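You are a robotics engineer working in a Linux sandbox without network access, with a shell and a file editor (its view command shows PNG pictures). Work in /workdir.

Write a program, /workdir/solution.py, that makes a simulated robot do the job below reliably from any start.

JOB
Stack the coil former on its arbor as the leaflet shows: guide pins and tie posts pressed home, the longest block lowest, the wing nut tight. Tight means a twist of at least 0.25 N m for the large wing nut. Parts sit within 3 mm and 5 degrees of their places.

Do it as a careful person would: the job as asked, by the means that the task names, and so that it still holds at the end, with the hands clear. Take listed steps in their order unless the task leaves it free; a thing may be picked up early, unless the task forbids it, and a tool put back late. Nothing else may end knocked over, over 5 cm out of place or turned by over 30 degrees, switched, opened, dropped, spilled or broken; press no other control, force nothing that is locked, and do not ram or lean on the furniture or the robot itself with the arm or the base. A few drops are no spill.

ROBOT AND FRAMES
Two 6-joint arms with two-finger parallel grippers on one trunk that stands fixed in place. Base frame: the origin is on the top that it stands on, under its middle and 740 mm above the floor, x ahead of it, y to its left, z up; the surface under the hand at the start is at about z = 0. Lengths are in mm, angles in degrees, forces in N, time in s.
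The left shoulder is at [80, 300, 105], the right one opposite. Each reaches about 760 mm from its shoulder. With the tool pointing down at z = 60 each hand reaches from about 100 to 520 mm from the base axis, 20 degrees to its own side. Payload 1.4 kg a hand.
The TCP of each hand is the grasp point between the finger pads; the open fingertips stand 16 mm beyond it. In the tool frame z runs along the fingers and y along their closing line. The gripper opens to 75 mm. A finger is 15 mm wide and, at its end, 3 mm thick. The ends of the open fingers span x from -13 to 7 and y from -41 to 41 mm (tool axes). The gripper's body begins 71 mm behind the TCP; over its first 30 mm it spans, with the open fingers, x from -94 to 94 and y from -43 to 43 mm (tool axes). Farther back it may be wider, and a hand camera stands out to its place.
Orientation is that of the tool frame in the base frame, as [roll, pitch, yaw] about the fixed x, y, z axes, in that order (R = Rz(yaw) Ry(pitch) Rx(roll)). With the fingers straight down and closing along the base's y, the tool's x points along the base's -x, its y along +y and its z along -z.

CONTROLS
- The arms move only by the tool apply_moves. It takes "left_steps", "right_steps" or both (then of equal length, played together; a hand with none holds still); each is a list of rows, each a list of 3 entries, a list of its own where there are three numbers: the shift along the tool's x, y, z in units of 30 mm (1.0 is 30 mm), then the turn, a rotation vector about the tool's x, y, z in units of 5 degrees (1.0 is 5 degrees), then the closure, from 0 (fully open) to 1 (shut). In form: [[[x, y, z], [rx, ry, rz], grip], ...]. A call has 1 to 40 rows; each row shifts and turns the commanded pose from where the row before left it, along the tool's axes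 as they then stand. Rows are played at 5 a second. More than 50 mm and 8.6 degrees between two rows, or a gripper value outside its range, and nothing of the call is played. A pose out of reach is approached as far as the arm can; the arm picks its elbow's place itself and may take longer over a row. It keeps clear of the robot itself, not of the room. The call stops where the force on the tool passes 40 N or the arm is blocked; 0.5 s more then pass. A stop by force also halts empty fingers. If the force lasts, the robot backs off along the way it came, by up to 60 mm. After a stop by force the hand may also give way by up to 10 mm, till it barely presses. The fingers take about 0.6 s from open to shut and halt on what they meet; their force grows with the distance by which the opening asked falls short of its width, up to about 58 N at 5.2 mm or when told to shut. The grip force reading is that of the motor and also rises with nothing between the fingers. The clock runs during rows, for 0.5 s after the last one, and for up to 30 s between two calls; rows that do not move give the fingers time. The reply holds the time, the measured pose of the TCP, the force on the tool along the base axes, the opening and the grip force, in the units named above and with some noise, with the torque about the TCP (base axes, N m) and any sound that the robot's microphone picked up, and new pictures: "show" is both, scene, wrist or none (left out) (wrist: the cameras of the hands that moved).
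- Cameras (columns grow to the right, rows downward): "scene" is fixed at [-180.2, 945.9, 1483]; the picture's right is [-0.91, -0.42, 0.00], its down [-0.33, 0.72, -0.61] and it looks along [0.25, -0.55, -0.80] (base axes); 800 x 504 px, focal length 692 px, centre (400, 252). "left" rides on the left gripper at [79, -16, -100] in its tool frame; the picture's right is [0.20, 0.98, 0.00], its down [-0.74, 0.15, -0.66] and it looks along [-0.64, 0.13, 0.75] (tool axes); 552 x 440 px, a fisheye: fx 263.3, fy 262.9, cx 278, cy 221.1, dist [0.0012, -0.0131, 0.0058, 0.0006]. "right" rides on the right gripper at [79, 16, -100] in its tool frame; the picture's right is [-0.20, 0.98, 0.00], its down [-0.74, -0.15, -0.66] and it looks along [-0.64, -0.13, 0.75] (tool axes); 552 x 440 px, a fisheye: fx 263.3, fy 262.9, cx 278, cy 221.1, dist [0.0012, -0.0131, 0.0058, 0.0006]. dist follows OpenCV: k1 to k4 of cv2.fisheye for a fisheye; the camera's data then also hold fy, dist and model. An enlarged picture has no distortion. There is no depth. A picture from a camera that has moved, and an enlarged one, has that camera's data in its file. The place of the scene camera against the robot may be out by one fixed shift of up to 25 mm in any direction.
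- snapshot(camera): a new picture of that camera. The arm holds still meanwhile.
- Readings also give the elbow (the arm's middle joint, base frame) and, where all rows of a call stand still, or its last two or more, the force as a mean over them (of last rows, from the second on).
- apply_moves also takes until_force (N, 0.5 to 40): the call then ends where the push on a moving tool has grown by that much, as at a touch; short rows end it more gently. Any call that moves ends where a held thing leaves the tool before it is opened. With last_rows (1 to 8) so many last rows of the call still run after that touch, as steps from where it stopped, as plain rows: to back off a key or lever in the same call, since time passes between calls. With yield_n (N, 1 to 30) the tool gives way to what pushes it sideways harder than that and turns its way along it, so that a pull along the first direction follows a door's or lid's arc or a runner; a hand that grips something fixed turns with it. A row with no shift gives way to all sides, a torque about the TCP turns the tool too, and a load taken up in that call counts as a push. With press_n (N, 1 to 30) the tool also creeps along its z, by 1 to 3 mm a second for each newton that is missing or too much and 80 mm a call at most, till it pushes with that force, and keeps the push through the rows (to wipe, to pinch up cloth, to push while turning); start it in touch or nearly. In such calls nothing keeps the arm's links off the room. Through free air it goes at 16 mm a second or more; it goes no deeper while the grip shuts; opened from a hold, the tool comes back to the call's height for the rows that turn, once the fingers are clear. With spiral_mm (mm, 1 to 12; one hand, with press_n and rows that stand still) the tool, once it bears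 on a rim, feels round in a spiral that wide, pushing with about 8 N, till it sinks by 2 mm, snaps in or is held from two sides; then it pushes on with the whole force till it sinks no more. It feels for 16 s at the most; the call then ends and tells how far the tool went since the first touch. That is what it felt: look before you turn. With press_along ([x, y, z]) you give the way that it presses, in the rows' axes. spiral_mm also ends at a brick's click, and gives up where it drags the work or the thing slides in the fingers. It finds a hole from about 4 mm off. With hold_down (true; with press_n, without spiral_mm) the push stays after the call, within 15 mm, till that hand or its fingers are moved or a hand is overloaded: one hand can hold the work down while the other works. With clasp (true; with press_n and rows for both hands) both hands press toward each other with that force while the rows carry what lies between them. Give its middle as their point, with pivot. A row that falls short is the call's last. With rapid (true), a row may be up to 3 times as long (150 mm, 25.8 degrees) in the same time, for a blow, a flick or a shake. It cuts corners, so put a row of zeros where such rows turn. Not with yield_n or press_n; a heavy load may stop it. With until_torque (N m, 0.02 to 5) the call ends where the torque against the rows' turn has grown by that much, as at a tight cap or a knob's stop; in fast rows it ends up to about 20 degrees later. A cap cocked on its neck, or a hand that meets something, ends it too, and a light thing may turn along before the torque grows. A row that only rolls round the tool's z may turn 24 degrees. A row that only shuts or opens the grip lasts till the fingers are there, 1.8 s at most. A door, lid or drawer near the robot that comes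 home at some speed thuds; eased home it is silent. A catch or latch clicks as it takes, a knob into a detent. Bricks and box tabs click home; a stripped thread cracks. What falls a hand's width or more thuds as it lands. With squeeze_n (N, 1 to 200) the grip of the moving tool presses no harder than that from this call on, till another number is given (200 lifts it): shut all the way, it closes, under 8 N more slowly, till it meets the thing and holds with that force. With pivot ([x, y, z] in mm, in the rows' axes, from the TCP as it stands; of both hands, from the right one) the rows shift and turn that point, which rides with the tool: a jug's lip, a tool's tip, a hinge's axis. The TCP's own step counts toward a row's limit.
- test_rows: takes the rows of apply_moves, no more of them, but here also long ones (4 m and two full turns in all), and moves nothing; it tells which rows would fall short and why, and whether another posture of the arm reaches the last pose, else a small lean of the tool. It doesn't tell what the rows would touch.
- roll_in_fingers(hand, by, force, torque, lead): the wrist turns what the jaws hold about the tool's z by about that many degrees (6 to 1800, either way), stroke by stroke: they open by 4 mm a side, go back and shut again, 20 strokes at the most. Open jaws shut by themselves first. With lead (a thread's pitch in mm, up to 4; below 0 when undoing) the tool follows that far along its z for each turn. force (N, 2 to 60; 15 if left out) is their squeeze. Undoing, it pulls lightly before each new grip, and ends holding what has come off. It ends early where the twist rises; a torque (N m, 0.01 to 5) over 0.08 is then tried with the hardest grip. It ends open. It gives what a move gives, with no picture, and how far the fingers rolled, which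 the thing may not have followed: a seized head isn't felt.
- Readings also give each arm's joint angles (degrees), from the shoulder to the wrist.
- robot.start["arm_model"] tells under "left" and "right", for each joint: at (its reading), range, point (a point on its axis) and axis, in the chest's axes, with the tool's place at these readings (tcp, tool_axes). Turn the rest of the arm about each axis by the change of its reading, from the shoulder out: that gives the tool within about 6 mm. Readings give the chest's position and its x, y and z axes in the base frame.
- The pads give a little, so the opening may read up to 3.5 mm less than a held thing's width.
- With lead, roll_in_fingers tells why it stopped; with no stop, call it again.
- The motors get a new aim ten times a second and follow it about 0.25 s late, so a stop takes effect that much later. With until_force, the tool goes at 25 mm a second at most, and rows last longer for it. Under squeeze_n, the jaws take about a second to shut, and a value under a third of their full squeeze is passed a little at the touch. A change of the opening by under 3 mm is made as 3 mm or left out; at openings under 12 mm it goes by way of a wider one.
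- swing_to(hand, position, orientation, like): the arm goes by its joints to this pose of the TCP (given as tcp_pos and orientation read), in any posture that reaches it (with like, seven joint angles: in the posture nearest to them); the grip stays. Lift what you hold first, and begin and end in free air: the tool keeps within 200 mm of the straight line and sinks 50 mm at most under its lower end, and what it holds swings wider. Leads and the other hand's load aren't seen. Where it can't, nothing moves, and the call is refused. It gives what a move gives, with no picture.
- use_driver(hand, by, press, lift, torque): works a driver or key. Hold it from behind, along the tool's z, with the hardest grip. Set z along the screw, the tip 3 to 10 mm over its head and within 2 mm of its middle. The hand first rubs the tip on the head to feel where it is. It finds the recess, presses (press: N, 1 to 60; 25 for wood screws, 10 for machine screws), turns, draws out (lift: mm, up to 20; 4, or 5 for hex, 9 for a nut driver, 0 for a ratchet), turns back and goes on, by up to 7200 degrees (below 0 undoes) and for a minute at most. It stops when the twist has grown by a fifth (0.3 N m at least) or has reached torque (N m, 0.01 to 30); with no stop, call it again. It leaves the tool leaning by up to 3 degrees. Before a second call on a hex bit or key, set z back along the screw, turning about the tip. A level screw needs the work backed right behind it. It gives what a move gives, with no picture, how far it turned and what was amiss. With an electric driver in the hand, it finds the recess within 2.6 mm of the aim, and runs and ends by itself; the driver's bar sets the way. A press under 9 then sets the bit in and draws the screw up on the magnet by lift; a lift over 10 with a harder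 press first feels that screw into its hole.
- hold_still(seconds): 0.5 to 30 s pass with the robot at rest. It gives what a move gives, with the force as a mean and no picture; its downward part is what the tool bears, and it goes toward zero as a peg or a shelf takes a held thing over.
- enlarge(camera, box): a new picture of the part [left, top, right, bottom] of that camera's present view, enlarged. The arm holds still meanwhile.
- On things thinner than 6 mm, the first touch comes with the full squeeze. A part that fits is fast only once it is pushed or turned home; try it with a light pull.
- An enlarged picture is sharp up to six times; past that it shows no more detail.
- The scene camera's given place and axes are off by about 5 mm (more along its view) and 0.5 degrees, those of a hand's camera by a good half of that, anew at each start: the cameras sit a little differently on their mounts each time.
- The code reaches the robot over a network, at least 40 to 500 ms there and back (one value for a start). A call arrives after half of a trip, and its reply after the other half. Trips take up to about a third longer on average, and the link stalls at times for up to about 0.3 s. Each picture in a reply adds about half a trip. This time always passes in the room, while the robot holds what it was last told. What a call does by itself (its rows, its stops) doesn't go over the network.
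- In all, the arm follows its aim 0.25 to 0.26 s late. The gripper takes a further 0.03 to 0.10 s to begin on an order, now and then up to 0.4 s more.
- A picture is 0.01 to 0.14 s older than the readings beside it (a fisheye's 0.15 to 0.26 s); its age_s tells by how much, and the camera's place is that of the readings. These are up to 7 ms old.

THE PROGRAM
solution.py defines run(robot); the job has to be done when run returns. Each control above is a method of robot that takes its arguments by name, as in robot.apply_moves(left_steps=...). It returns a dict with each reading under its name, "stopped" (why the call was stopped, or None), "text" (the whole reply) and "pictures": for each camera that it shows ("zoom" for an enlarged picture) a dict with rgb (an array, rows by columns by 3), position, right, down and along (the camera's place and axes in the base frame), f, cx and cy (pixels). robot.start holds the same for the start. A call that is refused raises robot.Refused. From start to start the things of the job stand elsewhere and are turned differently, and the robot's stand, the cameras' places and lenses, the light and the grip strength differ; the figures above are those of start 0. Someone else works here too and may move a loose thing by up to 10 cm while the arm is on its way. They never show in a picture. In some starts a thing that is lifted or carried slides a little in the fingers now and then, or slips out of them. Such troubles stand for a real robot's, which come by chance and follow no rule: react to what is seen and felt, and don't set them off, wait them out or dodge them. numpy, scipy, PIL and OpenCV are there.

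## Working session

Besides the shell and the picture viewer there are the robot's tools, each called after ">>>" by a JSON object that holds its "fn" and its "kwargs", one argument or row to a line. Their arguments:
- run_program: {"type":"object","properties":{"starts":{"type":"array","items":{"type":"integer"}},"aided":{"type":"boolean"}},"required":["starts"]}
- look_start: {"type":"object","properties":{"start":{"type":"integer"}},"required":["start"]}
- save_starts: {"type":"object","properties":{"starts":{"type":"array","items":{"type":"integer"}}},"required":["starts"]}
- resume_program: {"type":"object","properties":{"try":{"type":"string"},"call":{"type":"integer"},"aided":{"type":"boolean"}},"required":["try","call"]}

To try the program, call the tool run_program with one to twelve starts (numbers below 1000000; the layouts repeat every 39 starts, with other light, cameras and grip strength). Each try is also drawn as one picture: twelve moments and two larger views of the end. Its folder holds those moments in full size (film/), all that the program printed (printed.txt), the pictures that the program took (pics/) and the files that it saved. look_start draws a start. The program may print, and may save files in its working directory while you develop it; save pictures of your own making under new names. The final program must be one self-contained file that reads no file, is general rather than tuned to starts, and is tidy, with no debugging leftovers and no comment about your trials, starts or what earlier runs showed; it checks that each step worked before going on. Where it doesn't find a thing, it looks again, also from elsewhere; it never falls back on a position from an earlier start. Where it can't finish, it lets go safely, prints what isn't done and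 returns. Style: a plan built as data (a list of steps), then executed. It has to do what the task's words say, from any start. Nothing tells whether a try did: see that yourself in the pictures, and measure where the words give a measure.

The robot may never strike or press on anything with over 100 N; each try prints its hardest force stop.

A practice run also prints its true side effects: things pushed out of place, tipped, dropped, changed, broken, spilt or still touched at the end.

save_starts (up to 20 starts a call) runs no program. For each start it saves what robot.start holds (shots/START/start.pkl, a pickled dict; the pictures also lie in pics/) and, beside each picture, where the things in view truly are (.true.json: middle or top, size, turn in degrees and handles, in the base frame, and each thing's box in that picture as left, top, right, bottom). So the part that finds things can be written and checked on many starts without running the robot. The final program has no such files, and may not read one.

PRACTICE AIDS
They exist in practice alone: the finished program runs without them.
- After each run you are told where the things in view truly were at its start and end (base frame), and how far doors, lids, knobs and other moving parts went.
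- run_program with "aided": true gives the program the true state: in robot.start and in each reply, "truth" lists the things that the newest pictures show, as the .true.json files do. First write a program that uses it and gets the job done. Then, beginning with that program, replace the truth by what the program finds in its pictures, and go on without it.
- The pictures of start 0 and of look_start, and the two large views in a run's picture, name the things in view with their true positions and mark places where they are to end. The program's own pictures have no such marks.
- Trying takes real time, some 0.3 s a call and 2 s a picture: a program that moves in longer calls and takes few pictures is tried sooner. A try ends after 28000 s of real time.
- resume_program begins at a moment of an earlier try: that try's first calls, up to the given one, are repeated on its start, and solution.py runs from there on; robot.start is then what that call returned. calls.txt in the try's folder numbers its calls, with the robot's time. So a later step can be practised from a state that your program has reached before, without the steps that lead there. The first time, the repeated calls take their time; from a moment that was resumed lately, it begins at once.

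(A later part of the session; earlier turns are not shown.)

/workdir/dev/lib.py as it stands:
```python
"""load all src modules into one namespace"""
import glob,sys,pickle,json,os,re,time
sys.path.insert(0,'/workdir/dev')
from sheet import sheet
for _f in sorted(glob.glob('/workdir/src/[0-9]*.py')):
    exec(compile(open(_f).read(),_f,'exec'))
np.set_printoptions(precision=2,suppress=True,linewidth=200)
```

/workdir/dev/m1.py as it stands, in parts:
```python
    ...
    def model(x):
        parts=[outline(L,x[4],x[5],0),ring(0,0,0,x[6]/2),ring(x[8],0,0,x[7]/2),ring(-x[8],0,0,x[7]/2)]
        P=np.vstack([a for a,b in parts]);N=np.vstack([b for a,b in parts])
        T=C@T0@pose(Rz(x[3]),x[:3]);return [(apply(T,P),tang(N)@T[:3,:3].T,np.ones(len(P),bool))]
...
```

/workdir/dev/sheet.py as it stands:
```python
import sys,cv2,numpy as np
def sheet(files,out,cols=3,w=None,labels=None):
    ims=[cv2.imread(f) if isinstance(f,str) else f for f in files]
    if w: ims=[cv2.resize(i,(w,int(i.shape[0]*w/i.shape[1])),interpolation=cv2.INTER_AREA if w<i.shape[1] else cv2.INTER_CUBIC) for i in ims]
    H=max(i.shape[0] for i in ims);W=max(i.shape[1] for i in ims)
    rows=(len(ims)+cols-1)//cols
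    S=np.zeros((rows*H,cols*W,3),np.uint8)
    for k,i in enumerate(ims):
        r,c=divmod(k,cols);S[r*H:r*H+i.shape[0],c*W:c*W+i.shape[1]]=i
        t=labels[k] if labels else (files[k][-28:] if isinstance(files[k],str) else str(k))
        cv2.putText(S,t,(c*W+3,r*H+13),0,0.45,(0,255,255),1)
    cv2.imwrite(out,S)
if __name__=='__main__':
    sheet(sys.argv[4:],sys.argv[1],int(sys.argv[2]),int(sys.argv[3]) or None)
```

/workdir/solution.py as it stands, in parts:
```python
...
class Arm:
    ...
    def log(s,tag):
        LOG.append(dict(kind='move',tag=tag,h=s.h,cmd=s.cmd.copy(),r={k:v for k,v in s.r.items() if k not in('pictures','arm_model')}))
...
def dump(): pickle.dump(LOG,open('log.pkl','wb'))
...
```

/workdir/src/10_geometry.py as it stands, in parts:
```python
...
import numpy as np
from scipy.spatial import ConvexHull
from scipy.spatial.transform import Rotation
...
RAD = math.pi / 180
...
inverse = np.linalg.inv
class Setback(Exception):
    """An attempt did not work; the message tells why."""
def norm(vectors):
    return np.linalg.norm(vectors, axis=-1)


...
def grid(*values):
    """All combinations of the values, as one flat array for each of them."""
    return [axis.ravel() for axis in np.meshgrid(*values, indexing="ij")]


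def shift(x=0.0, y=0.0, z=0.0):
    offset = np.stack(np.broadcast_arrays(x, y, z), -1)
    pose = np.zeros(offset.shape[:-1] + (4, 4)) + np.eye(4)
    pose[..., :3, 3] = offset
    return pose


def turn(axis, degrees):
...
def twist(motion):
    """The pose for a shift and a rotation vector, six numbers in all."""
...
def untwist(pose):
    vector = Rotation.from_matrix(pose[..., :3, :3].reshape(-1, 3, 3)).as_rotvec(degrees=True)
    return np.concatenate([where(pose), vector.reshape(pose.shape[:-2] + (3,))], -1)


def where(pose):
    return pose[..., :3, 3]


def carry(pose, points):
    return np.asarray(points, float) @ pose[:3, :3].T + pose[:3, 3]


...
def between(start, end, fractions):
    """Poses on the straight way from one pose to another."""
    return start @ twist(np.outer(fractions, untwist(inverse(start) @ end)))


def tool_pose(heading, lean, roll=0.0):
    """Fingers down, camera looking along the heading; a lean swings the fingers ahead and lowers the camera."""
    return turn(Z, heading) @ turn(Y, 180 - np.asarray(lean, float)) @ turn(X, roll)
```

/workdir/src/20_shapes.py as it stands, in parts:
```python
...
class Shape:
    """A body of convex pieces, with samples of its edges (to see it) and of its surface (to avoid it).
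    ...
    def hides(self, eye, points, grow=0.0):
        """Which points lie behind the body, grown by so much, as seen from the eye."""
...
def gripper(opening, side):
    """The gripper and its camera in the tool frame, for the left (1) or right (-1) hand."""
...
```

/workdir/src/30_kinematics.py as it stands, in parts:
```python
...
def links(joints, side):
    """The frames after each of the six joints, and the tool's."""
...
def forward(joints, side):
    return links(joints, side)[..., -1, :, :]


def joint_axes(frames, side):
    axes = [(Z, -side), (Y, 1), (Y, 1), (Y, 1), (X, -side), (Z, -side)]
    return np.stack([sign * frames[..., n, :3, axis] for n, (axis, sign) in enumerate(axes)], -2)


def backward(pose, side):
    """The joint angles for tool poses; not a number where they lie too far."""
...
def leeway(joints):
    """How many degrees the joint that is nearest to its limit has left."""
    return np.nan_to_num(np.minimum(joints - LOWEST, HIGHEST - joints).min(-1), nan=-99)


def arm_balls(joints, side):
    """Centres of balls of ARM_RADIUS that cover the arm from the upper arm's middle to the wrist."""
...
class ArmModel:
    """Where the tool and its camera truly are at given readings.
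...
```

```bash
cd /workdir/src && cat > 40_hand.py <<'E'
# ------------------------------------------------------------------------------------------------------- hands

TRAVEL, CARRY, SLOW, CREEP = 36.0, 26.0, 10.0, 4.0      # mm a row


def camera_pose(picture):
    pose = shift(*picture["position"])
    axes = np.column_stack([picture["right"], picture["down"], picture["along"]])
    pose[:3, :3] = Rotation.from_matrix(axes).as_matrix()
    return pose


def strides(poses):
    """The size of each step between poses, in mm; a degree counts as five."""
    steps = untwist(inverse(poses[:-1]) @ poses[1:])
    return np.maximum(norm(steps[:, :3]), 5 * norm(steps[:, 3:]))


class Hand:
    """One arm, steered joint by joint so that friction and softness can be allowed for."""

    def __init__(self, robot, name):
        self.robot, self.name, self.side = robot, name, 1 if name == "left" else -1
        self.aim = None
        self.take(robot.start)
        self.model = ArmModel(self.side, inverse(self.reading) @ camera_pose(robot.start["pictures"][name]))
        self.trail = np.array([FRICTION, -FRICTION])    # aim less place, after a move up and after a move down
        self.closure = 0.0
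        self.held = None                                # the thing in the fingers
        self.hold = None                                # its pose in the tool frame

    def take(self, reply):
        self.reading = shift(*reply[self.name + "_tcp_pos"])
        self.reading[:3, :3] = Rotation.from_euler("xyz", reply[self.name + "_orientation"], degrees=True).as_matrix()
        self.opening = reply[self.name + "_grip_width"]
        self.force = np.array(reply.get(self.name + "_mean force", reply[self.name + "_ft_force"]))
        joints = backward(self.reading, self.side)
        if np.isnan(joints).any():
            joints = np.delete(reply[self.name + "_joint angles"], 2)
        if self.aim is None:
            self.aim = joints
        self.joints = joints - BACKLASH * np.clip((self.aim - joints) / (0.5 * FRICTION), -1, 1)

    @property
    def pose(self):
        return self.model.tool(self.joints)

    @property
    def shape(self):
        return gripper(round(self.opening), self.side)

    def anchor(self):
        """Tell the arm to stay where it is; rows count from the commanded pose, and after this that is known."""
        pose = self.reading
        self.aim = backward(pose, self.side)
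        angles = Rotation.from_matrix(pose[:3, :3]).as_euler("xyz", degrees=True)
        try:
            self.take(self.robot.swing_to(hand=self.name, position=where(pose).tolist(), orientation=angles.tolist()))
        except self.robot.Refused:
            pass

    def play(self, aims, rest=2, **options):
        """Send these joint aims as rows, and then some rows of rest."""
        aims = np.vstack([self.aim, *aims])
        parts = np.ceil(strides(forward(aims, self.side)) / 41).clip(1).astype(int)
        aims = [a + (b - a) * (n + 1) / count for a, b, count in zip(aims, aims[1:], parts) for n in range(count)]
        aims += aims[-1:] * rest
        for first in range(0, len(aims), 40):
            poses = forward([self.aim] + aims[first:first + 40], self.side)
            steps = untwist(inverse(poses[:-1]) @ poses[1:])
            rows = [[(step[:3] / 30).tolist(), (step[3:] / 5).tolist(), self.closure] for step in steps]
            reply = self.robot.apply_moves(**{self.name + "_steps": rows}, show="none", **options)
            self.aim = aims[first + len(rows) - 1]
            self.take(reply)
            if reply["stopped"] and "left the" not in reply["stopped"]:
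                self.anchor()
                raise Setback(f"the {self.name} arm was stopped: {reply['stopped']}")

    def follow(self, path, pace=TRAVEL, free=True):
        """Go through these joint angles, easing in and out; each joint is aimed past its place by what it trails."""
        path = np.vstack([self.joints, *path])
        path = np.vstack([np.linspace(a, b, 6)[:-1] for a, b in zip(path, path[1:])] + [path[-1]])
        length = np.concatenate([[0], np.cumsum(strides(forward(path, self.side)))]) + 1e-6 * np.arange(len(path))
        count = math.ceil(length[-1] / pace) + 2
        speed = np.minimum(np.minimum(np.arange(count) + 1, count - np.arange(count)), 3)
        marks = np.cumsum(speed) / speed.sum() * length[-1]
        places = np.column_stack([np.interp(marks, length, column) for column in path.T])
        aims, aim, reached, way = [], self.aim, self.joints, np.zeros(6)
        for place in places:
            moves = abs(place - reached) > np.where(way * (place - reached) > 0, 0, 0.1)
            way = np.where(moves, np.sign(place - reached), way)
            aim = np.where(moves, place + np.where(way > 0, *self.trail), aim)
            reached = np.where(moves, place, reached)
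            aims.append(aim)
        self.play(aims)
        if free:
            self.learn_trail(way * (abs(places[-1] - places[max(-4, -count)]) > 0.5))

    def learn_trail(self, way):
        trail = self.aim - self.joints
        if abs(trail).max() > 4:
            self.anchor()
            raise Setback(f"the {self.name} arm did not get where it was sent")
        for row, sign in enumerate((1, -1)):
            self.trail[row] += 0.2 * (way == sign) * np.clip(trail - self.trail[row], -0.4, 0.4)

    def line(self, pose, pace=SLOW, free=True):
        """Go straight to a pose of the tool."""
        start = self.pose
        count = math.ceil(strides(np.array([start, pose]))[0] / 15 + 1e-6)
        path = self.model.joints(between(start, pose, (np.arange(count) + 1) / count))
        if leeway(path).min() < 0:
            raise Setback(f"the {self.name} arm cannot reach so far")
        self.follow(path, pace, free)

    def deflection(self, force, point):
        """How far the aims must lie past the joints for this force at a point."""
        frames = links(self.joints, self.side)
        moments = np.cross(point - where(frames[:6]), force) / 1000
        return (moments * joint_axes(frames, self.side)).sum(1) / STIFFNESS / RAD

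    def grip(self, opening, squeeze=200):
        self.closure = float(np.clip(1 - opening / OPEN, 0, 1))
        self.play([self.aim], rest=2, squeeze_n=squeeze)

    def picture(self, zoom=None):
        if zoom is None:
            return self.robot.snapshot(camera=self.name)["pictures"][self.name]
        return self.robot.enlarge(camera=self.name, box=zoom)["pictures"]["zoom"]


E
cat > 60_space.py <<'E'
# ---------------------------------------------------------------------------------------------- room to move in

MARGIN = 16.0                           # kept from everything while travelling
FAR_WALL, RIGHT_WALL = 770.0, -730.0


class Space:
    """What one hand has to keep clear of."""

    def __init__(self, world, hand, without=()):
        self.hand, self.floor = hand, world.floor
        other = world.other(hand)
        self.bodies = [(thing.kind.shape, thing.pose) for thing in world.things
                       if thing not in without and thing is not hand.held and thing.pose is not None]
        self.points = np.vstack([carry(pose, shape.cloud) for shape, pose in self.bodies]
                                + [carry(other.pose, other.shape.cloud)])
        self.tall = self.points[self.points[:, Z] > 28][::3]
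        self.balls = np.vstack([arm_balls(other.joints, other.side), where(shift(-15, 0, np.arange(30, 800, 40))),
                                where(shift(60, 300 * other.side, np.arange(20, 240, 40)))])
        self.column = where(shift(60, 300 * hand.side, np.arange(20, 140, 40)))

    def clearance(self, joints, opening, load=None):
        """The smallest gap round the arm at these joint angles; a load is (shape, pose in the tool frame)."""
        hand = self.hand
        tool = hand.model.tool(joints)
        shape = gripper(round(opening), hand.side)
        corners = carry(tool, shape.corners)
        arm = arm_balls(joints, hand.side)
        balls = np.vstack([self.balls, self.column, arm[:4]])
        gaps = [corners[:, Z].min() + 3 - self.floor, FAR_WALL - corners[:, X].max(), corners[:, Y].min() - RIGHT_WALL,
                arm[:, Z].min() - ARM_RADIUS - self.floor, cdist(arm, self.tall).min() - ARM_RADIUS,
                cdist(arm, self.balls).min() - 2 * ARM_RADIUS - 10]
        for body, pose in [(shape, tool)] + ([(load[0], tool @ load[1])] if load else []):
            back = inverse(pose)
            near = self.points[norm(self.points - carry(pose, body.middle)) < body.radius + 30]
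            gaps += [body.distance(carry(back, near)).min(initial=99), body.distance(carry(back, balls)).min() - 55]
        if load:
            gaps.append(carry(tool @ load[1], load[0].corners)[:, Z].min())
        return min(gaps)

    def route(self, goal):
        """Joint angles to go through on the way to the goal: the shortest free way over a few lifted postures."""
        hand = self.hand
        load = hand.held and (hand.held.kind.shape, hand.hold)
        random = np.random.default_rng(0)
        lifts = np.array([[0, -5, 0, 0, 0, 0], [0, -8, -5, 0, 0, 0], [0, -20, 5, 0, 0, 0], [0, -20, -15, 0, 0, 0],
                          [0, -35, 5, 0, 0, 0]])
        scattered = (hand.joints + random.uniform(0, 1, (60, 6)) * (goal - hand.joints)
                     + random.normal([0, -18, -5, 0, 0, 0], [15, 12, 15, 15, 10, 15], (60, 6)))
        nodes = np.vstack([hand.joints + lifts, goal + lifts, scattered])
        nodes = np.vstack([hand.joints, goal, nodes[leeway(nodes) > 3]])
        ends = [(where(forward(end, hand.side)), self.clearance(end, hand.opening, load)) for end in nodes[:2]]

        def is_free(joints):
            tip = where(forward(joints, hand.side))
            need = min([MARGIN] + [gap - 1 + 0.2 * norm(tip - place) for place, gap in ends])
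            return self.clearance(joints, hand.opening, load) >= need

        def is_open(a, b):
            count = math.ceil(strides(forward(np.linspace(a, b, 5), hand.side)).sum() / 15)
            return all(is_free(a + (b - a) * part) for part in random.permutation(np.linspace(0, 1, count + 1)))

        lengths, checked = cdist(nodes, nodes) + 10, set()
        while True:
            distance, after = dijkstra(lengths, indices=1, return_predecessors=True)
            if np.isinf(distance[0]):
                raise Setback(f"the {hand.name} arm finds no free way")
            way = [0]
            while way[-1] != 1:
                way.append(after[way[-1]])
            for a, b in zip(way, way[1:]):
                if (a, b) not in checked and not is_open(nodes[a], nodes[b]):
                    blocked = slice(None) if b > 1 and not is_free(nodes[b]) else a
                    lengths[blocked, b] = lengths[b, blocked] = np.inf
                    break
                checked.add((a, b))
            else:
                return nodes[way[1:]]

    def vantage(self, target, distances, cost, blockers=()):
        """Joint angles from which the camera has the target in plain view.

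        cost(joints, sight) rates the candidates; sight is the direction from the camera to the target.
        """
        hand = self.hand
        heading, lean, roll, aside, distance = grid(np.arange(0, 360, 15), np.arange(-30, 91, 10), (-25, 0, 25),
                                                    (-15, 0, 15), distances)
        tools, lens = tool_pose(heading, lean, roll), hand.model.lens()
        sight = (tools @ lens @ turn(Y, aside) @ turn(X, 22))[:, :3, Z]
        eyes = target - distance[:, None] * sight
        joints = hand.model.joints(shift(*(eyes - where(tools @ lens)).T) @ tools)
        rating = np.where(leeway(joints) > 5, cost(joints, sight) + abs(aside) / 5, np.inf)
        for n in np.argsort(rating)[:min(1500, np.isfinite(rating).sum())]:
            if (not any(shape.hides(carry(inverse(pose), eyes[n]), carry(inverse(pose), [target]), 3)[0]
                        for shape, pose in blockers) and self.clearance(joints[n], hand.opening) > MARGIN + 4):
                return joints[n]
        raise Setback(f"the {hand.name} arm finds no place to look from")


E
sed -i 's/^from scipy.spatial import ConvexHull/from scipy.sparse.csgraph import dijkstra\nfrom scipy.spatial import ConvexHull\nfrom scipy.spatial.distance import cdist/' 10_geometry.py
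cd /workdir && cat > dev/harness.py <<'E'

# ---- dev harness (not part of the final program)
import pickle, time, traceback
np.set_printoptions(precision=2, suppress=True, linewidth=200)
class Recorder:
    def __init__(s, robot):
        s._r = robot; s.Refused = robot.Refused; s.start = robot.start; s.log = [('start', {}, s.slim(robot.start))]; s.t = robot.start['t']
    def slim(s, r):
        r = dict(r); r['pictures'] = {k: {a: b for a, b in p.items() if a != 'rgb'} for k, p in (r.get('pictures') or {}).items()}
        return r
    def __getattr__(s, name):
        def call(**k):
            try: r = getattr(s._r, name)(**k)
            except s.Refused as e:
                s.log.append((name, k, 'REFUSED ' + str(e))); print('REFUSED', name, e); raise
            s.log.append((name, k, s.slim(r))); s.t = r.get('t', s.t)
            return r
        return call
_run = run
def run(robot):
    global REC
    REC = Recorder(robot); t0 = time.time(); c0 = time.process_time()
    try: _run(REC)
    except Exception: traceback.print_exc(); print(traceback.format_exc())
    finally:
        pickle.dump(REC.log, open('log.pkl', 'wb'))
        print('END calls', len(REC.log), 'robot s', REC.t, 'wall', round(time.time() - t0), 'cpu', round(time.process_time() - c0))
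E
cat > dev/e5.py <<'E'
class K: 
    def __init__(s,shape): s.shape=shape
class T:
    def __init__(s,shape,pose): s.kind=K(shape);s.pose=pose
class W:
    def __init__(s,robot):
        s.hands=[Hand(robot,'left'),Hand(robot,'right')];s.floor=120
        s.things=[T(Shape([box((360,410),(-230,230),(100,168))],step=20,spacing=20),np.eye(4)),
                  T(Shape([box((560,600),(-450,450),(100,250))],step=25,spacing=25),np.eye(4))]
    def other(s,h): return s.hands[h is s.hands[0]]
def run(robot):
    w=W(robot)
    for h in w.hands: h.anchor()
    for h in w.hands:
        h.follow(Space(w,h).route(np.array([-15,-5,85,70,90,0.])))
    for h,pts in zip(w.hands,([(385,40),(385,-120),(200,40),(200,250),(400,280),(450,480)],[(385,-40),(385,120),(200,-60),(180,-200),(430,-220),(560,-330),(520,-520),(330,-380),(270,-560),(100,-500)])):
        for x,y in pts:
            try:
                sp=Space(w,h)
                q=sp.vantage(np.array([x,y,20.]),(280,320,360),lambda q,s:np.degrees(np.arccos(-s[:,2]))+.15*norm(q-h.joints))
                h.follow(sp.route(q));h.picture()
                print(h.name,x,y,q,h.joints-q)
            except Setback as e: print(x,y,e)
        h.follow(Space(w,h).route(np.array([-15,-5,85,70,90,0.])))
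        print(h.trail)
E
cat > dev/build.sh <<'E'
#!/bin/bash
# build.sh [extra dev files...]  -> solution.py with the harness ; build.sh final -> clean
cd /workdir
if [ "$1" = final ]; then cat src/[0-9]*.py > solution.py; else cat src/[0-9]*.py "$@" dev/harness.py > solution.py; fi
python3 -m py_compile solution.py && wc -l solution.py
E
chmod +x dev/build.sh && dev/build.sh dev/e5.py
cat > dev/fake.py <<'E'
"""kinematic stand-in for the robot: checks rows, no pictures"""
class Fake:
    class Refused(Exception): pass
    def __init__(s,n):
        s.start=pickle.load(open(f'/workdir/shots/{n}/start.pkl','rb'));s.r=dict(s.start);s.t=0;s.T={}
        for h in('left','right'):
            T=shift(*s.r[h+'_tcp_pos']);T[:3,:3]=Rotation.from_euler('xyz',s.r[h+'_orientation'],degrees=True).as_matrix();s.T[h]=T
    def rep(s):
        for h,T in s.T.items():
            s.r[h+'_tcp_pos']=where(T).copy();s.r[h+'_orientation']=Rotation.from_matrix(T[:3,:3]).as_euler('xyz',degrees=True)
        s.r.update(stopped=None,t=s.t);return s.r
    def swing_to(s,**k): return s.rep()
    def apply_moves(s,**k):
        for h in s.T:
            for a,b,g in k.get(h+'_steps',[]):
                assert norm(np.array(a))*30<50 and norm(np.array(b))*5<8.6
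                s.T[h]=s.T[h]@twist(np.r_[np.array(a)*30,np.array(b)*5]);s.t+=.2;s.r[h+'_grip_width']=75*(1-g)
        s.t+=.7;return s.rep()
    def snapshot(s,camera): return s.start
E
python3 - <<'E'
exec(open('/workdir/dev/lib.py').read());exec(open('/workdir/dev/fake.py').read());exec(open('/workdir/dev/e5.py').read())
t=time.time();f=Fake(8);run(f);print(f.t,time.time()-t)
E
```

```text
604 solution.py
left 385 40 [20.7  18.04 66.83 75.38 71.5  71.17] [ 0.5   0.8  -0.73  0.79 -0.8   0.65]
left 385 -120 [ 35.28  25.82  62.43  63.93  74.35 103.65] [ 0.42  0.72 -0.65 -0.71  0.8   0.57]
left 200 40 [ 32.45  -3.84 101.86  81.09  70.02  92.6 ] [-0.42 -0.72  0.65  0.71 -0.72 -0.65]
left 200 250 [-14.21 -45.11 120.54  82.42  78.1   63.12] [-0.34 -0.64  0.57  0.63  0.72 -0.57]
left 400 280 [-21.49   3.4   94.68  78.84  70.23  99.05] [-0.27  0.64 -0.57 -0.63 -0.64  0.49]
left 450 480 [-43.7   20.45  73.98  79.74  70.84 107.28] [-0.22  0.56 -0.49  0.63  0.64  0.41]
[[ 0.27  0.48  0.41  0.63  0.56  0.33]
 [-0.17 -0.48 -0.41 -0.47 -0.56 -0.41]]
right 385 -40 [20.86 17.79 67.4  75.01 71.55 71.33] [ 0.42  0.8  -0.65  0.79 -0.8   0.57]
right 385 120 [ 35.47  25.76  62.71  63.67  74.44 103.83] [ 0.34  0.72 -0.57 -0.71  0.8   0.49]
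right 200 -60 [ 28.75  -5.81 103.79  82.47  70.    88.67] [-0.5  -0.72  0.73  0.71 -0.72 -0.65]
right 180 -200 [ 12.29 -45.96 121.2   80.81  82.62  73.86] [-0.42 -0.64  0.65 -0.63  0.72 -0.57]
right 430 -220 [-12.51  -9.98 103.52  59.37  73.06 101.07] [-0.34  0.64 -0.49 -0.55 -0.64  0.41]
right 560 -330 [-16.72  27.12  65.38  82.72  70.56 104.1 ] [-0.27  0.56 -0.41  0.63 -0.56  0.33]
right 520 -520 [-35.57  26.53  55.8   71.29  85.07 102.81] [-0.22 -0.56 -0.33 -0.47  0.64 -0.49]
right 330 -380 [-47.02  -4.36 102.48  82.62  70.01  87.85] [-0.17 -0.56  0.57  0.55 -0.48 -0.49]
right 270 -560 [-75.71  -1.52  99.86  76.53  70.64 105.17] [-0.14  0.48 -0.26 -0.39  0.56  0.26]
right 100 -500 [-112.16  -39.11  113.23   81.76   77.95   87.65] [-0.11 -0.48  0.49  0.47  0.56 -0.41]
[[ 0.22  0.32  0.41  0.39  0.4   0.21]
 [-0.09 -0.4  -0.17 -0.25 -0.4  -0.26]]
62.60000000000029 1.023306131362915
```

>>> {"fn": "run_program", "kwargs": {
  "starts": [117,118,119,120,121,122,123,124,125,126,127,128],
  "aided": true
}}

```text
start 117: the program ran to its end; ended at 80 s after 38 calls; force stops 0; side effects: none; picture: runs/010_start117/film.png
truly, at the start (base frame, mm): cheek plate middle [330.0, 330.0, 17.0], turned 9.0 degrees; red former block middle [500.0, -321.0, 6.0], turned -45.0 degrees; cheek plate middle [344.0, 243.0, 17.0], turned 9.0 degrees; yellow former block middle [350.0, -195.0, 6.0], turned 139.0 degrees; cheek plate middle [358.0, 157.0, 17.0], turned 9.0 degrees; green former block middle [273.0, -390.0, 6.0], turned 107.0 degrees; cheek plate middle [469.0, 352.0, 17.0], turned 9.0 degrees; blue former block middle [503.0, -69.0, 6.0], turned -173.0 degrees; cheek plate middle [482.0, 265.0, 17.0], turned 9.0 degrees; white former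 block middle [189.0, -198.0, 6.0], turned 64.0 degrees; cheek plate middle [496.0, 179.0, 17.0], turned 9.0 degrees; guide pin middle [469.0, -185.0, 59.0], turned -63.0 degrees; guide pin middle [514.0, -162.0, 59.0], turned -63.0 degrees; brass tie post middle [446.0, 25.0, 7.0], turned 109.0 degrees; brass tie post middle [135.0, 141.0, 7.0], turned 133.0 degrees; large wing nut middle [196.0, -28.0, 11.0], turned -147.0 degrees
truly, at the end (base frame, mm): cheek plate middle [330.0, 330.0, 17.0], turned 9.0 degrees; red former block middle [500.0, -321.0, 6.0], turned -45.0 degrees; cheek plate middle [344.0, 243.0, 17.0], turned 9.0 degrees; yellow former block middle [350.0, -195.0, 6.0], turned 139.0 degrees; cheek plate middle [358.0, 157.0, 17.0], turned 9.0 degrees; green former block middle [273.0, -390.0, 6.0], turned 107.0 degrees; cheek plate middle [469.0, 352.0, 17.0], turned 9.0 degrees; blue former block middle [503.0, -69.0, 6.0], turned -173.0 degrees; cheek plate middle [482.0, 265.0, 17.0], turned 9.0 degrees; white former block middle [189.0, -198.0, 6.0], turned 64.0 degrees; cheek plate middle [496.0, 179.0, 17.0], turned 9.0 degrees; guide pin middle [469.0, -185.0, 59.0], turned -63.0 degrees; guide pin middle [514.0, -162.0, 59.0], turned -63.0 degrees; brass tie post middle [446.0, 25.0, 7.0], turned 109.0 degrees; brass tie post middle [135.0, 141.0, 7.0], turned 133.0 degrees; large wing nut middle [196.0, -28.0, 11.0], turned -147.0 degrees
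left 385 40 [20.55 18.07 66.8  75.43 71.45 71.02] [ 0.07 -0.09  0.4  -0.21 -0.03 -0.  ]
left 385 -120 [ 35.16  25.7   62.66  63.85  74.3  103.55] [ 0.2  -0.44  0.35  0.16  0.08 -0.15]
left 200 40 [ 32.24  -3.89 101.92  81.16  70.02  92.38] [ 0.18  0.12 -0.01  0.19  0.29 -0.03]
left 200 250 [-14.79 -45.05 120.5   82.52  77.88  62.58] [ 0.33 -0.53  0.09  0.02  0.43  0.04]
left 400 280 [-21.67   3.32  94.77  78.89  70.22  98.86] [-0.14  0.16  0.39 -0.43 -0.01 -0.11]
left 450 480 [-43.83  20.33  74.16  79.73  70.82 107.14] [-0.19 -0.05 -0.02  0.16  0.17  0.03]
[[ 0.45  0.88  0.75  0.79  0.68  0.7 ]
 [-0.54 -0.81 -0.95 -0.79 -0.85 -0.64]]
right 385 -40 [20.68 17.83 67.39 75.04 71.49 71.15] [ 0.07  0.11 -0.36  0.42  0.38 -0.19]
right 385 120 [ 35.33  25.61  63.    63.55  74.37 103.7 ] [ 0.11 -0.08 -0.06  0.42  0.15 -0.21]
right 200 -60 [ 28.55  -5.84 103.89  82.48  70.01  88.46] [ 0.24  0.09 -0.15  0.14  0.4   0.29]
right 180 -200 [ 11.56 -45.93 121.19  80.88  82.32  73.18] [-0.06 -0.37 -0.12 -1.46  0.31  0.17]
right 430 -220 [-4.81 -0.97 89.75 66.66 78.91 89.83] [-0.06  0.13  0.5  -0.06 -0.13 -0.21]
right 560 -330 [-16.8   27.02  65.61  82.61  70.55 104.02] [-0.   -0.44  0.72 -0.18  0.17  0.09]
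right 520 -520 [-35.71  26.35  56.11  71.17  85.   102.68] [-0.06 -0.07  0.88 -0.38 -0.09 -0.03]
right 330 -380 [-47.21  -4.39 102.58  82.62  70.02  87.65] [ 0.13 -0.09  0.22  0.1   0.11  0.13]
right 270 -560 [-75.86  -1.6  100.01  76.52  70.63 105.  ] [ 0.03  0.02  0.34 -0.27  0.09  0.16]
right 100 -500 [-112.79  -39.14  113.26   81.88   77.69   87.05] [-0.47 -0.48  0.02  0.09 -0.15 -0.41]
[[ 0.53  0.87  0.78  0.68  0.81  0.72]
 [-0.51 -0.63 -1.03 -0.71 -0.98 -0.71]]
END calls 39 robot s 80.1 wall 106 cpu 1

start 118: the program ran to its end; ended at 64 s after 38 calls; force stops 0; side effects: none; picture: runs/010_start118/film.png
truly, at the start (base frame, mm): cheek plate middle [292.0, 361.0, 17.0], turned -16.0 degrees; red former block middle [396.0, -403.0, 6.0], turned -94.0 degrees; cheek plate middle [269.0, 277.0, 17.0], turned -16.0 degrees; yellow former block middle [505.0, -294.0, 6.0], turned -68.0 degrees; cheek plate middle [245.0, 192.0, 17.0], turned -16.0 degrees; green former block middle [453.0, -175.0, 6.0], turned 133.0 degrees; cheek plate middle [427.0, 323.0, 17.0], turned -16.0 degrees; blue former block middle [298.0, -450.0, 6.0], turned 56.0 degrees; cheek plate middle [404.0, 239.0, 17.0], turned -16.0 degrees; white former block middle [257.0, -217.0, 6.0], turned 20.0 degrees; cheek plate middle [380.0, 154.0, 17.0], turned -16.0 degrees; guide pin middle [332.0, -260.0, 59.0], turned -98.0 degrees; guide pin middle [382.0, -267.0, 59.0], turned -98.0 degrees; brass tie post middle [530.0, 98.0, 7.0], turned -171.0 degrees; brass tie post middle [244.0, -14.0, 7.0], turned 4.0 degrees; large wing nut middle [501.0, -10.0, 11.0], turned -96.0 degrees
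truly, at the end (base frame, mm): cheek plate middle [292.0, 361.0, 17.0], turned -16.0 degrees; red former block middle [396.0, -403.0, 6.0], turned -94.0 degrees; cheek plate middle [269.0, 277.0, 17.0], turned -16.0 degrees; yellow former block middle [505.0, -294.0, 6.0], turned -68.0 degrees; cheek plate middle [245.0, 192.0, 17.0], turned -16.0 degrees; green former block middle [453.0, -175.0, 6.0], turned 133.0 degrees; cheek plate middle [427.0, 323.0, 17.0], turned -16.0 degrees; blue former block middle [298.0, -450.0, 6.0], turned 56.0 degrees; cheek plate middle [404.0, 239.0, 17.0], turned -16.0 degrees; white former block middle [257.0, -217.0, 6.0], turned 20.0 degrees; cheek plate middle [380.0, 154.0, 17.0], turned -16.0 degrees; guide pin middle [332.0, -260.0, 59.0], turned -98.0 degrees; guide pin middle [382.0, -267.0, 59.0], turned -98.0 degrees; brass tie post middle [530.0, 98.0, 7.0], turned -171.0 degrees; brass tie post middle [244.0, -14.0, 7.0], turned 4.0 degrees; large wing nut middle [501.0, -10.0, 11.0], turned -96.0 degrees
left 385 40 [20.52 18.05 66.91 75.34 71.44 70.99] [ 0.04 -0.03  0.11  0.2   0.35 -0.12]
left 385 -120 [ 35.14  25.66  62.82  63.74  74.29 103.53] [ 0.17  0.06  0.02  0.17  0.21 -0.09]
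left 200 40 [ 32.22  -3.93 102.05  81.07  70.02  92.36] [-0.62  0.14  0.26  0.13  0.08 -0.51]
left 200 250 [-14.94 -45.05 120.58  82.46  77.82  62.43] [ 0.41 -0.35 -0.18 -0.05  0.3   0.28]
left 400 280 [-21.68   3.28  94.91  78.79  70.22  98.85] [ 0.02  0.13  0.36 -0.62  0.22  0.12]
left 450 480 [-43.84  20.28  74.33  79.61  70.82 107.14] [ 0.13  0.23 -0.35  0.43  0.11 -0.03]
[[ 0.48  0.72  0.65  0.72  0.73  0.67]
 [-0.53 -0.72 -0.76 -0.7  -0.93 -0.62]]
right 385 -40 [20.67 17.91 67.29 75.07 71.49 71.14] [-0.19 -0.   -0.03  0.34 -0.11 -0.39]
right 385 120 [ 35.29  25.68  62.92  63.58  74.36 103.67] [ 0.04 -0.34  0.37 -0.05  0.13  0.16]
right 200 -60 [ 28.5   -5.8  103.85  82.5   70.01  88.4 ] [ 0.28  0.25 -0.3   0.38 -0.09  0.14]
right 180 -200 [ 11.46 -45.88 121.18  80.85  82.28  73.09] [-0.39 -0.75 -0.02  0.02 -0.03 -0.4 ]
right 430 -220 [-4.85 -0.91 89.69 66.67 78.9  89.8 ] [ 0.16  0.22  0.1  -0.23 -0.09  0.21]
right 560 -330 [-16.85  27.06  65.53  82.68  70.55 103.96] [-0.02  0.13 -0.71  0.61  0.08 -0.27]
right 520 -520 [-35.75  26.42  56.02  71.2   84.99 102.65] [ 0.02  0.91 -0.64  0.37  0.21 -0.01]
right 330 -380 [-47.27  -4.35 102.53  82.64  70.02  87.59] [-0.06  0.1  -0.12  0.38  0.22 -0.17]
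right 270 -560 [-75.92  -1.58  99.98  76.54  70.62 104.94] [ 0.12  0.34 -0.21  0.26  0.22 -0.05]
right 100 -500 [-112.89  -39.08  113.25   81.85   77.65   86.97] [ 0.6  -0.88  0.37 -0.4   0.39  0.59]
[[ 0.56  0.7   0.77  0.57  0.63  0.72]
 [-0.63 -0.7  -0.66 -0.89 -0.8  -0.63]]
END calls 39 robot s 64.4 wall 93 cpu 1

start 119: the program ran to its end; ended at 67 s after 38 calls; force stops 0; side effects: none; picture: runs/010_start119/film.png
truly, at the start (base frame, mm): cheek plate middle [288.0, 420.0, 17.0], turned 21.0 degrees; red former block middle [128.0, -102.0, 6.0], turned -137.0 degrees; cheek plate middle [319.0, 338.0, 17.0], turned 21.0 degrees; yellow former block middle [464.0, 103.0, 6.0], turned -104.0 degrees; cheek plate middle [351.0, 256.0, 17.0], turned 21.0 degrees; green former block middle [274.0, -394.0, 6.0], turned 49.0 degrees; cheek plate middle [418.0, 471.0, 17.0], turned 21.0 degrees; blue former block middle [440.0, -247.0, 6.0], turned -152.0 degrees; cheek plate middle [450.0, 389.0, 17.0], turned 21.0 degrees; white former block middle [164.0, 56.0, 6.0], turned -13.0 degrees; cheek plate middle [482.0, 307.0, 17.0], turned 21.0 degrees; guide pin middle [476.0, -67.0, 59.0], turned -122.0 degrees; guide pin middle [518.0, -93.0, 59.0], turned -122.0 degrees; brass tie post middle [269.0, -119.0, 7.0], turned 27.0 degrees; brass tie post middle [154.0, -194.0, 7.0], turned -98.0 degrees; large wing nut middle [463.0, 4.0, 11.0], turned 13.0 degrees
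truly, at the end (base frame, mm): cheek plate middle [288.0, 420.0, 17.0], turned 21.0 degrees; red former block middle [128.0, -102.0, 6.0], turned -137.0 degrees; cheek plate middle [319.0, 338.0, 17.0], turned 21.0 degrees; yellow former block middle [464.0, 103.0, 6.0], turned -104.0 degrees; cheek plate middle [351.0, 256.0, 17.0], turned 21.0 degrees; green former block middle [274.0, -394.0, 6.0], turned 49.0 degrees; cheek plate middle [418.0, 471.0, 17.0], turned 21.0 degrees; blue former block middle [440.0, -247.0, 6.0], turned -152.0 degrees; cheek plate middle [450.0, 389.0, 17.0], turned 21.0 degrees; white former block middle [164.0, 56.0, 6.0], turned -13.0 degrees; cheek plate middle [482.0, 307.0, 17.0], turned 21.0 degrees; guide pin middle [476.0, -67.0, 59.0], turned -122.0 degrees; guide pin middle [518.0, -93.0, 59.0], turned -122.0 degrees; brass tie post middle [269.0, -119.0, 7.0], turned 27.0 degrees; brass tie post middle [154.0, -194.0, 7.0], turned -98.0 degrees; large wing nut middle [463.0, 4.0, 11.0], turned 13.0 degrees
left 385 40 [20.61 18.08 66.82 75.38 71.47 71.08] [-0.02 -0.32  0.7  -0.39 -0.24 -0.09]
left 385 -120 [ 35.2   25.78  62.57  63.85  74.31 103.59] [ 0.08 -0.83  0.82 -0.8   0.17 -0.15]
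left 200 40 [ 32.31  -3.86 101.94  81.08  70.02  92.46] [ 0.13  0.29 -0.37  0.57  0.18  0.24]
left 200 250 [-14.55 -45.06 120.56  82.42  77.97  62.81] [ 0.65 -0.8  -0.47  0.88  0.43  0.73]
left 400 280 [-21.6    3.36  94.78  78.82  70.22  98.93] [-0.18  0.13  0.26 -0.24  0.08 -0.16]
left 450 480 [-43.79  20.38  74.13  79.68  70.83 107.19] [-0.37 -0.27  0.19  0.28  0.04 -0.4 ]
[[ 0.51  0.97  0.99  0.79  0.67  0.81]
 [-0.52 -0.86 -0.98 -0.81 -0.8  -0.75]]
right 385 -40 [20.79 17.99 67.19 75.05 71.53 71.26] [ 0.15  0.19 -0.73  0.62  0.23  0.05]
right 385 120 [ 35.36  25.87  62.63  63.67  74.39 103.73] [ 0.18  0.01 -0.61  0.4   0.05 -0.27]
right 200 -60 [ 28.64  -5.71 103.8   82.4   70.01  88.55] [-0.13  0.37 -0.27  0.31  0.11 -0.44]
right 180 -200 [ 11.91 -45.83 121.21  80.71  82.46  73.51] [-0.09 -0.31  0.1  -0.48  0.24 -0.1 ]
right 430 -220 [-4.73 -0.79 89.58 66.63 78.95 89.9 ] [-0.22 -0.1   0.5   0.02 -0.03  0.05]
right 560 -330 [-16.78  27.21  65.32  82.72  70.55 104.03] [-0.19  0.05  0.1  -0.25  0.01 -0.01]
right 520 -520 [-35.69  26.63  55.71  71.29  85.01 102.7 ] [-0.64 -0.04  0.79 -0.16 -0.23 -0.58]
right 330 -380 [-47.13  -4.26 102.48  82.55  70.01  87.74] [-0.24 -0.07 -0.06  0.5  -0.09 -0.19]
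right 270 -560 [-75.83  -1.45  99.89  76.47  70.63 105.04] [ 0.46 -0.01  0.16 -0.17  0.12 -0.06]
right 100 -500 [-112.55  -39.    113.25   81.7    77.79   87.28] [-0.63 -0.07 -0.23  0.12  0.1  -0.47]
[[ 0.5   0.74  0.88  0.59  0.8   0.7 ]
 [-0.17 -0.77 -0.83 -0.81 -0.85 -0.45]]
END calls 39 robot s 66.5 wall 90 cpu 1

start 120: the program ran to its end; ended at 76 s after 38 calls; force stops 0; side effects: none; picture: runs/010_start120/film.png
truly, at the start (base frame, mm): cheek plate middle [245.0, 207.0, 17.0], turned 13.0 degrees; red former block middle [448.0, -602.0, 6.0], turned 96.0 degrees; cheek plate middle [265.0, 122.0, 17.0], turned 13.0 degrees; yellow former block middle [488.0, -194.0, 6.0], turned -28.0 degrees; cheek plate middle [285.0, 36.0, 17.0], turned 13.0 degrees; green former block middle [599.0, -527.0, 6.0], turned 117.0 degrees; cheek plate middle [381.0, 239.0, 17.0], turned 13.0 degrees; blue former block middle [334.0, -429.0, 6.0], turned -142.0 degrees; cheek plate middle [401.0, 154.0, 17.0], turned 13.0 degrees; white former block middle [293.0, -288.0, 6.0], turned -121.0 degrees; cheek plate middle [421.0, 69.0, 17.0], turned 13.0 degrees; guide pin middle [445.0, -298.0, 59.0], turned -91.0 degrees; guide pin middle [495.0, -299.0, 59.0], turned -91.0 degrees; brass tie post middle [235.0, -48.0, 7.0], turned 168.0 degrees; brass tie post middle [509.0, -360.0, 7.0], turned -160.0 degrees; large wing nut middle [209.0, -366.0, 11.0], turned -91.0 degrees
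truly, at the end (base frame, mm): cheek plate middle [245.0, 207.0, 17.0], turned 13.0 degrees; red former block middle [448.0, -602.0, 6.0], turned 96.0 degrees; cheek plate middle [265.0, 122.0, 17.0], turned 13.0 degrees; yellow former block middle [488.0, -194.0, 6.0], turned -28.0 degrees; cheek plate middle [285.0, 36.0, 17.0], turned 13.0 degrees; green former block middle [599.0, -527.0, 6.0], turned 117.0 degrees; cheek plate middle [381.0, 239.0, 17.0], turned 13.0 degrees; blue former block middle [334.0, -429.0, 6.0], turned -142.0 degrees; cheek plate middle [401.0, 154.0, 17.0], turned 13.0 degrees; white former block middle [293.0, -288.0, 6.0], turned -121.0 degrees; cheek plate middle [421.0, 69.0, 17.0], turned 13.0 degrees; guide pin middle [445.0, -298.0, 59.0], turned -91.0 degrees; guide pin middle [495.0, -299.0, 59.0], turned -91.0 degrees; brass tie post middle [235.0, -48.0, 7.0], turned 168.0 degrees; brass tie post middle [509.0, -360.0, 7.0], turned -160.0 degrees; large wing nut middle [209.0, -366.0, 11.0], turned -91.0 degrees
left 385 40 [20.54 18.06 66.83 75.41 71.44 71.01] [-0.08 -0.01 -0.42  0.7  -0.09 -0.04]
left 385 -120 [ 35.16  25.69  62.7   63.82  74.29 103.55] [ 0.35 -0.66  1.   -0.33  0.48  0.12]
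left 200 40 [ 32.26  -3.9  101.95  81.12  70.02  92.41] [ 0.08  0.32 -0.44  0.5   0.18  0.33]
left 200 250 [-14.83 -45.05 120.52  82.51  77.86  62.54] [-0.96 -0.97 -0.03  1.43 -0.05 -0.94]
left 400 280 [-21.64   3.32  94.8   78.85  70.22  98.89] [ 0.19  0.01 -0.33  0.11  0.03  0.32]
left 450 480 [-43.81  20.33  74.19  79.69  70.82 107.16] [-0.03  0.   -0.25  0.64 -0.01 -0.02]
[[ 0.46  0.88  0.77  0.63  0.74  0.57]
 [-0.51 -0.78 -0.61 -0.76 -0.82 -0.59]]
right 385 -40 [20.74 17.88 67.32 75.04 71.51 71.21] [ 0.61 -0.52  1.01 -0.39  0.35  0.31]
right 385 120 [ 35.35  25.72  62.84  63.61  74.38 103.72] [ 0.1  -0.26  0.34 -0.41  0.08  0.23]
right 200 -60 [ 28.57  -5.8  103.83  82.49  70.01  88.47] [0.32 0.05 0.09 0.21 0.01 0.08]
right 180 -200 [ 11.78 -45.91 121.2   80.82  82.41  73.38] [-0.7  -1.    0.51 -0.12 -0.19 -0.39]
right 430 -220 [-4.76 -0.9  89.67 66.66 78.94 89.88] [ 0.04  0.11  0.21  0.12 -0.19 -0.05]
right 560 -330 [-16.83  27.07  65.5   82.69  70.55 103.99] [-0.38 -0.73  1.42 -0.47 -0.17 -0.45]
right 520 -520 [-35.69  26.47  55.93  71.23  85.01 102.71] [ 0.04  0.18 -0.02  0.05  0.22 -0.14]
right 330 -380 [-47.2   -4.35 102.52  82.63  70.02  87.66] [ 0.57 -0.61  0.18  0.79 -0.09  0.6 ]
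right 270 -560 [-75.86  -1.56  99.94  76.54  70.63 105.  ] [-0.61  0.14  0.44 -0.25  0.24 -0.41]
right 100 -500 [-112.63  -39.09  113.25   81.81   77.75   87.2 ] [-0.92 -0.79  0.18  0.25 -0.07 -0.81]
[[ 0.32  0.92  0.6   0.78  0.71  0.71]
 [-0.32 -0.6  -1.07 -0.74 -0.78 -0.66]]
END calls 39 robot s 75.5 wall 96 cpu 1

start 121: the program ran to its end; ended at 77 s after 38 calls; force stops 0; side effects: none; picture: runs/010_start121/film.png
truly, at the start (base frame, mm): cheek plate middle [305.0, 269.0, 17.0], turned -3.0 degrees; red former block middle [500.0, -518.0, 6.0], turned -169.0 degrees; cheek plate middle [300.0, 182.0, 17.0], turned -3.0 degrees; yellow former block middle [162.0, -1.0, 6.0], turned -19.0 degrees; cheek plate middle [295.0, 94.0, 17.0], turned -3.0 degrees; green former block middle [259.0, -324.0, 6.0], turned -107.0 degrees; cheek plate middle [445.0, 261.0, 17.0], turned -3.0 degrees; blue former block middle [157.0, -433.0, 6.0], turned -114.0 degrees; cheek plate middle [440.0, 174.0, 17.0], turned -3.0 degrees; white former block middle [331.0, -209.0, 6.0], turned -14.0 degrees; cheek plate middle [434.0, 86.0, 17.0], turned -3.0 degrees; guide pin middle [398.0, -294.0, 59.0], turned -75.0 degrees; guide pin middle [445.0, -286.0, 59.0], turned -85.0 degrees; brass tie post middle [136.0, 113.0, 7.0], turned 93.0 degrees; brass tie post middle [152.0, -94.0, 7.0], turned -76.0 degrees; large wing nut middle [419.0, -3.0, 11.0], turned -154.0 degrees
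truly, at the end (base frame, mm): cheek plate middle [305.0, 269.0, 17.0], turned -3.0 degrees; red former block middle [500.0, -518.0, 6.0], turned -169.0 degrees; cheek plate middle [300.0, 182.0, 17.0], turned -3.0 degrees; yellow former block middle [162.0, -1.0, 6.0], turned -19.0 degrees; cheek plate middle [295.0, 94.0, 17.0], turned -3.0 degrees; green former block middle [259.0, -324.0, 6.0], turned -107.0 degrees; cheek plate middle [445.0, 261.0, 17.0], turned -3.0 degrees; blue former block middle [157.0, -433.0, 6.0], turned -114.0 degrees; cheek plate middle [440.0, 174.0, 17.0], turned -3.0 degrees; white former block middle [331.0, -209.0, 6.0], turned -14.0 degrees; cheek plate middle [434.0, 86.0, 17.0], turned -3.0 degrees; guide pin middle [398.0, -294.0, 59.0], turned -75.0 degrees; guide pin middle [445.0, -286.0, 59.0], turned -85.0 degrees; brass tie post middle [136.0, 113.0, 7.0], turned 93.0 degrees; brass tie post middle [152.0, -94.0, 7.0], turned -76.0 degrees; large wing nut middle [419.0, -3.0, 11.0], turned -154.0 degrees
left 385 40 [20.55 18.08 66.8  75.42 71.45 71.02] [ 0.56 -0.25  0.47 -0.15  0.32  0.55]
left 385 -120 [ 35.16  25.71  62.66  63.85  74.29 103.55] [ 0.02 -0.76  1.32 -0.5   0.2  -0.14]
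left 200 40 [ 32.26  -3.88 101.93  81.14  70.02  92.4 ] [ 0.13  0.3  -0.33  0.08 -0.    0.1 ]
left 200 250 [-14.8  -45.04 120.51  82.51  77.88  62.57] [ 0.71 -0.92  0.32 -0.1   0.49  0.88]
left 400 280 [-21.65   3.33  94.77  78.87  70.22  98.88] [-0.15  0.4   0.03 -0.22  0.07 -0.06]
left 450 480 [-43.82  20.34  74.15  79.72  70.82 107.16] [ 0.09 -0.32  0.38  0.   -0.03  0.53]
[[ 0.44  0.91  0.69  0.8   0.67  0.53]
 [-0.67 -0.81 -0.97 -0.66 -0.88 -0.79]]
right 385 -40 [20.75 17.98 67.13 75.12 71.52 71.22] [ 0.05  0.55 -0.98  0.54  0.44 -0.01]
right 385 120 [ 35.34  25.83  62.63  63.71  74.38 103.71] [ 0.06 -0.49  0.47  0.16  0.11 -0.08]
right 200 -60 [ 28.59  -5.71 103.73  82.49  70.01  88.5 ] [-0.39  0.04 -0.16  0.52  0.21 -0.29]
right 180 -200 [ 11.82 -45.82 121.13  80.8   82.42  73.43] [-1.44 -0.68 -0.19  0.   -0.33 -1.04]
right 430 -220 [-4.76 -0.81 89.54 66.71 78.93 89.87] [ 0.21  0.09  1.   -0.35  0.03 -0.13]
right 560 -330 [-16.82  27.2   65.26  82.79  70.55 104.  ] [ 0.08 -0.31  0.47 -0.08  0.07  0.08]
right 520 -520 [-35.7   26.6   55.69  71.35  85.01 102.69] [-0.47  0.43 -0.68  0.73 -0.05 -0.45]
right 330 -380 [-47.18  -4.26 102.41  82.64  70.02  87.68] [ 0.15  0.12 -0.6   0.77  0.41  0.05]
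right 270 -560 [-76.55   8.33  89.36  82.88  70.01  88.36] [ 0.1   0.36 -0.46 -0.09 -0.11  0.03]
right 100 -500 [-118.2   -31.12  109.96   82.7    70.22   67.27] [-1.02 -0.47 -0.36 -0.3   1.58 -1.03]
[[ 0.44  0.76  1.03  0.57  0.81  0.68]
 [-0.28 -0.68 -0.77 -0.89 -1.02 -0.49]]
END calls 39 robot s 76.3 wall 104 cpu 1

start 122: the program ran to its end; ended at 64 s after 38 calls; force stops 0; side effects: none; picture: runs/010_start122/film.png
truly, at the start (base frame, mm): cheek plate middle [358.0, 349.0, 17.0], turned 2.0 degrees; red former block middle [468.0, -448.0, 6.0], turned -163.0 degrees; cheek plate middle [360.0, 261.0, 17.0], turned 2.0 degrees; yellow former block middle [265.0, -236.0, 6.0], turned 174.0 degrees; cheek plate middle [363.0, 174.0, 17.0], turned 2.0 degrees; green former block middle [229.0, -349.0, 6.0], turned 13.0 degrees; cheek plate middle [498.0, 353.0, 17.0], turned 2.0 degrees; blue former block middle [406.0, -280.0, 6.0], turned 15.0 degrees; cheek plate middle [500.0, 265.0, 17.0], turned 2.0 degrees; white former block middle [628.0, -323.0, 6.0], turned -162.0 degrees; cheek plate middle [503.0, 178.0, 17.0], turned 2.0 degrees; guide pin middle [480.0, -217.0, 59.0], turned -90.0 degrees; guide pin middle [530.0, -217.0, 59.0], turned -90.0 degrees; brass tie post middle [132.0, -9.0, 7.0], turned -3.0 degrees; brass tie post middle [150.0, 40.0, 7.0], turned -123.0 degrees; large wing nut middle [464.0, -139.0, 11.0], turned 117.0 degrees
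truly, at the end (base frame, mm): cheek plate middle [358.0, 349.0, 17.0], turned 2.0 degrees; red former block middle [468.0, -448.0, 6.0], turned -163.0 degrees; cheek plate middle [360.0, 261.0, 17.0], turned 2.0 degrees; yellow former block middle [265.0, -236.0, 6.0], turned 174.0 degrees; cheek plate middle [363.0, 174.0, 17.0], turned 2.0 degrees; green former block middle [229.0, -349.0, 6.0], turned 13.0 degrees; cheek plate middle [498.0, 353.0, 17.0], turned 2.0 degrees; blue former block middle [406.0, -280.0, 6.0], turned 15.0 degrees; cheek plate middle [500.0, 265.0, 17.0], turned 2.0 degrees; white former block middle [628.0, -323.0, 6.0], turned -162.0 degrees; cheek plate middle [503.0, 178.0, 17.0], turned 2.0 degrees; guide pin middle [480.0, -217.0, 59.0], turned -90.0 degrees; guide pin middle [530.0, -217.0, 59.0], turned -90.0 degrees; brass tie post middle [132.0, -9.0, 7.0], turned -3.0 degrees; brass tie post middle [150.0, 40.0, 7.0], turned -123.0 degrees; large wing nut middle [464.0, -139.0, 11.0], turned 117.0 degrees
left 385 40 [20.63 18.01 66.95 75.32 71.47 71.1 ] [-0.02 -0.74  1.42 -0.29 -0.11 -0.22]
left 385 -120 [ 35.24  25.73  62.66  63.8   74.33 103.62] [-0.18 -0.09  0.04  0.32  0.03 -0.23]
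left 200 40 [ 32.38  -3.91 101.99  81.05  70.02  92.53] [-0.4  -0.09  0.17  0.64  0.08 -0.79]
left 200 250 [-14.49 -45.12 120.6   82.42  77.99  62.86] [-1.07 -0.67  0.04  0.42 -0.01 -0.87]
left 400 280 [-21.54   3.32  94.83  78.79  70.23  98.99] [ 0.12  0.09  0.27 -0.39  0.11  0.09]
left 450 480 [-43.74  20.35  74.19  79.64  70.83 107.24] [0.3  0.05 0.02 0.3  0.3  0.2 ]
[[ 0.53  0.87  0.75  0.77  0.72  0.68]
 [-0.44 -0.81 -0.88 -0.77 -0.82 -0.52]]
right 385 -40 [20.85 17.84 67.48 74.89 71.55 71.32] [ 0.04  0.01 -0.13  0.47  0.1  -0.45]
right 385 120 [ 35.45  25.8   62.79  63.55  74.43 103.81] [ 0.27  0.09 -0.08  0.39  0.15  0.06]
right 200 -60 [ 28.74  -5.81 103.93  82.34  70.01  88.66] [-0.19 -0.02 -0.09  0.42  0.21 -0.37]
right 180 -200 [ 12.17 -45.95 121.34  80.67  82.57  73.75] [-0.97 -0.57  0.02 -0.   -0.3  -0.44]
right 430 -220 [-12.54  -9.93 103.62  59.23  73.05 101.05] [ 0.1   0.78 -0.32  0.27 -0.06 -0.11]
right 560 -330 [-16.72  27.1   65.53  82.59  70.56 104.1 ] [ 0.07 -0.36  0.63 -0.28 -0.01  0.01]
right 520 -520 [-35.6   26.55  55.91  71.16  85.05 102.78] [-0.32 -0.02 -0.56  0.73  0.03 -0.08]
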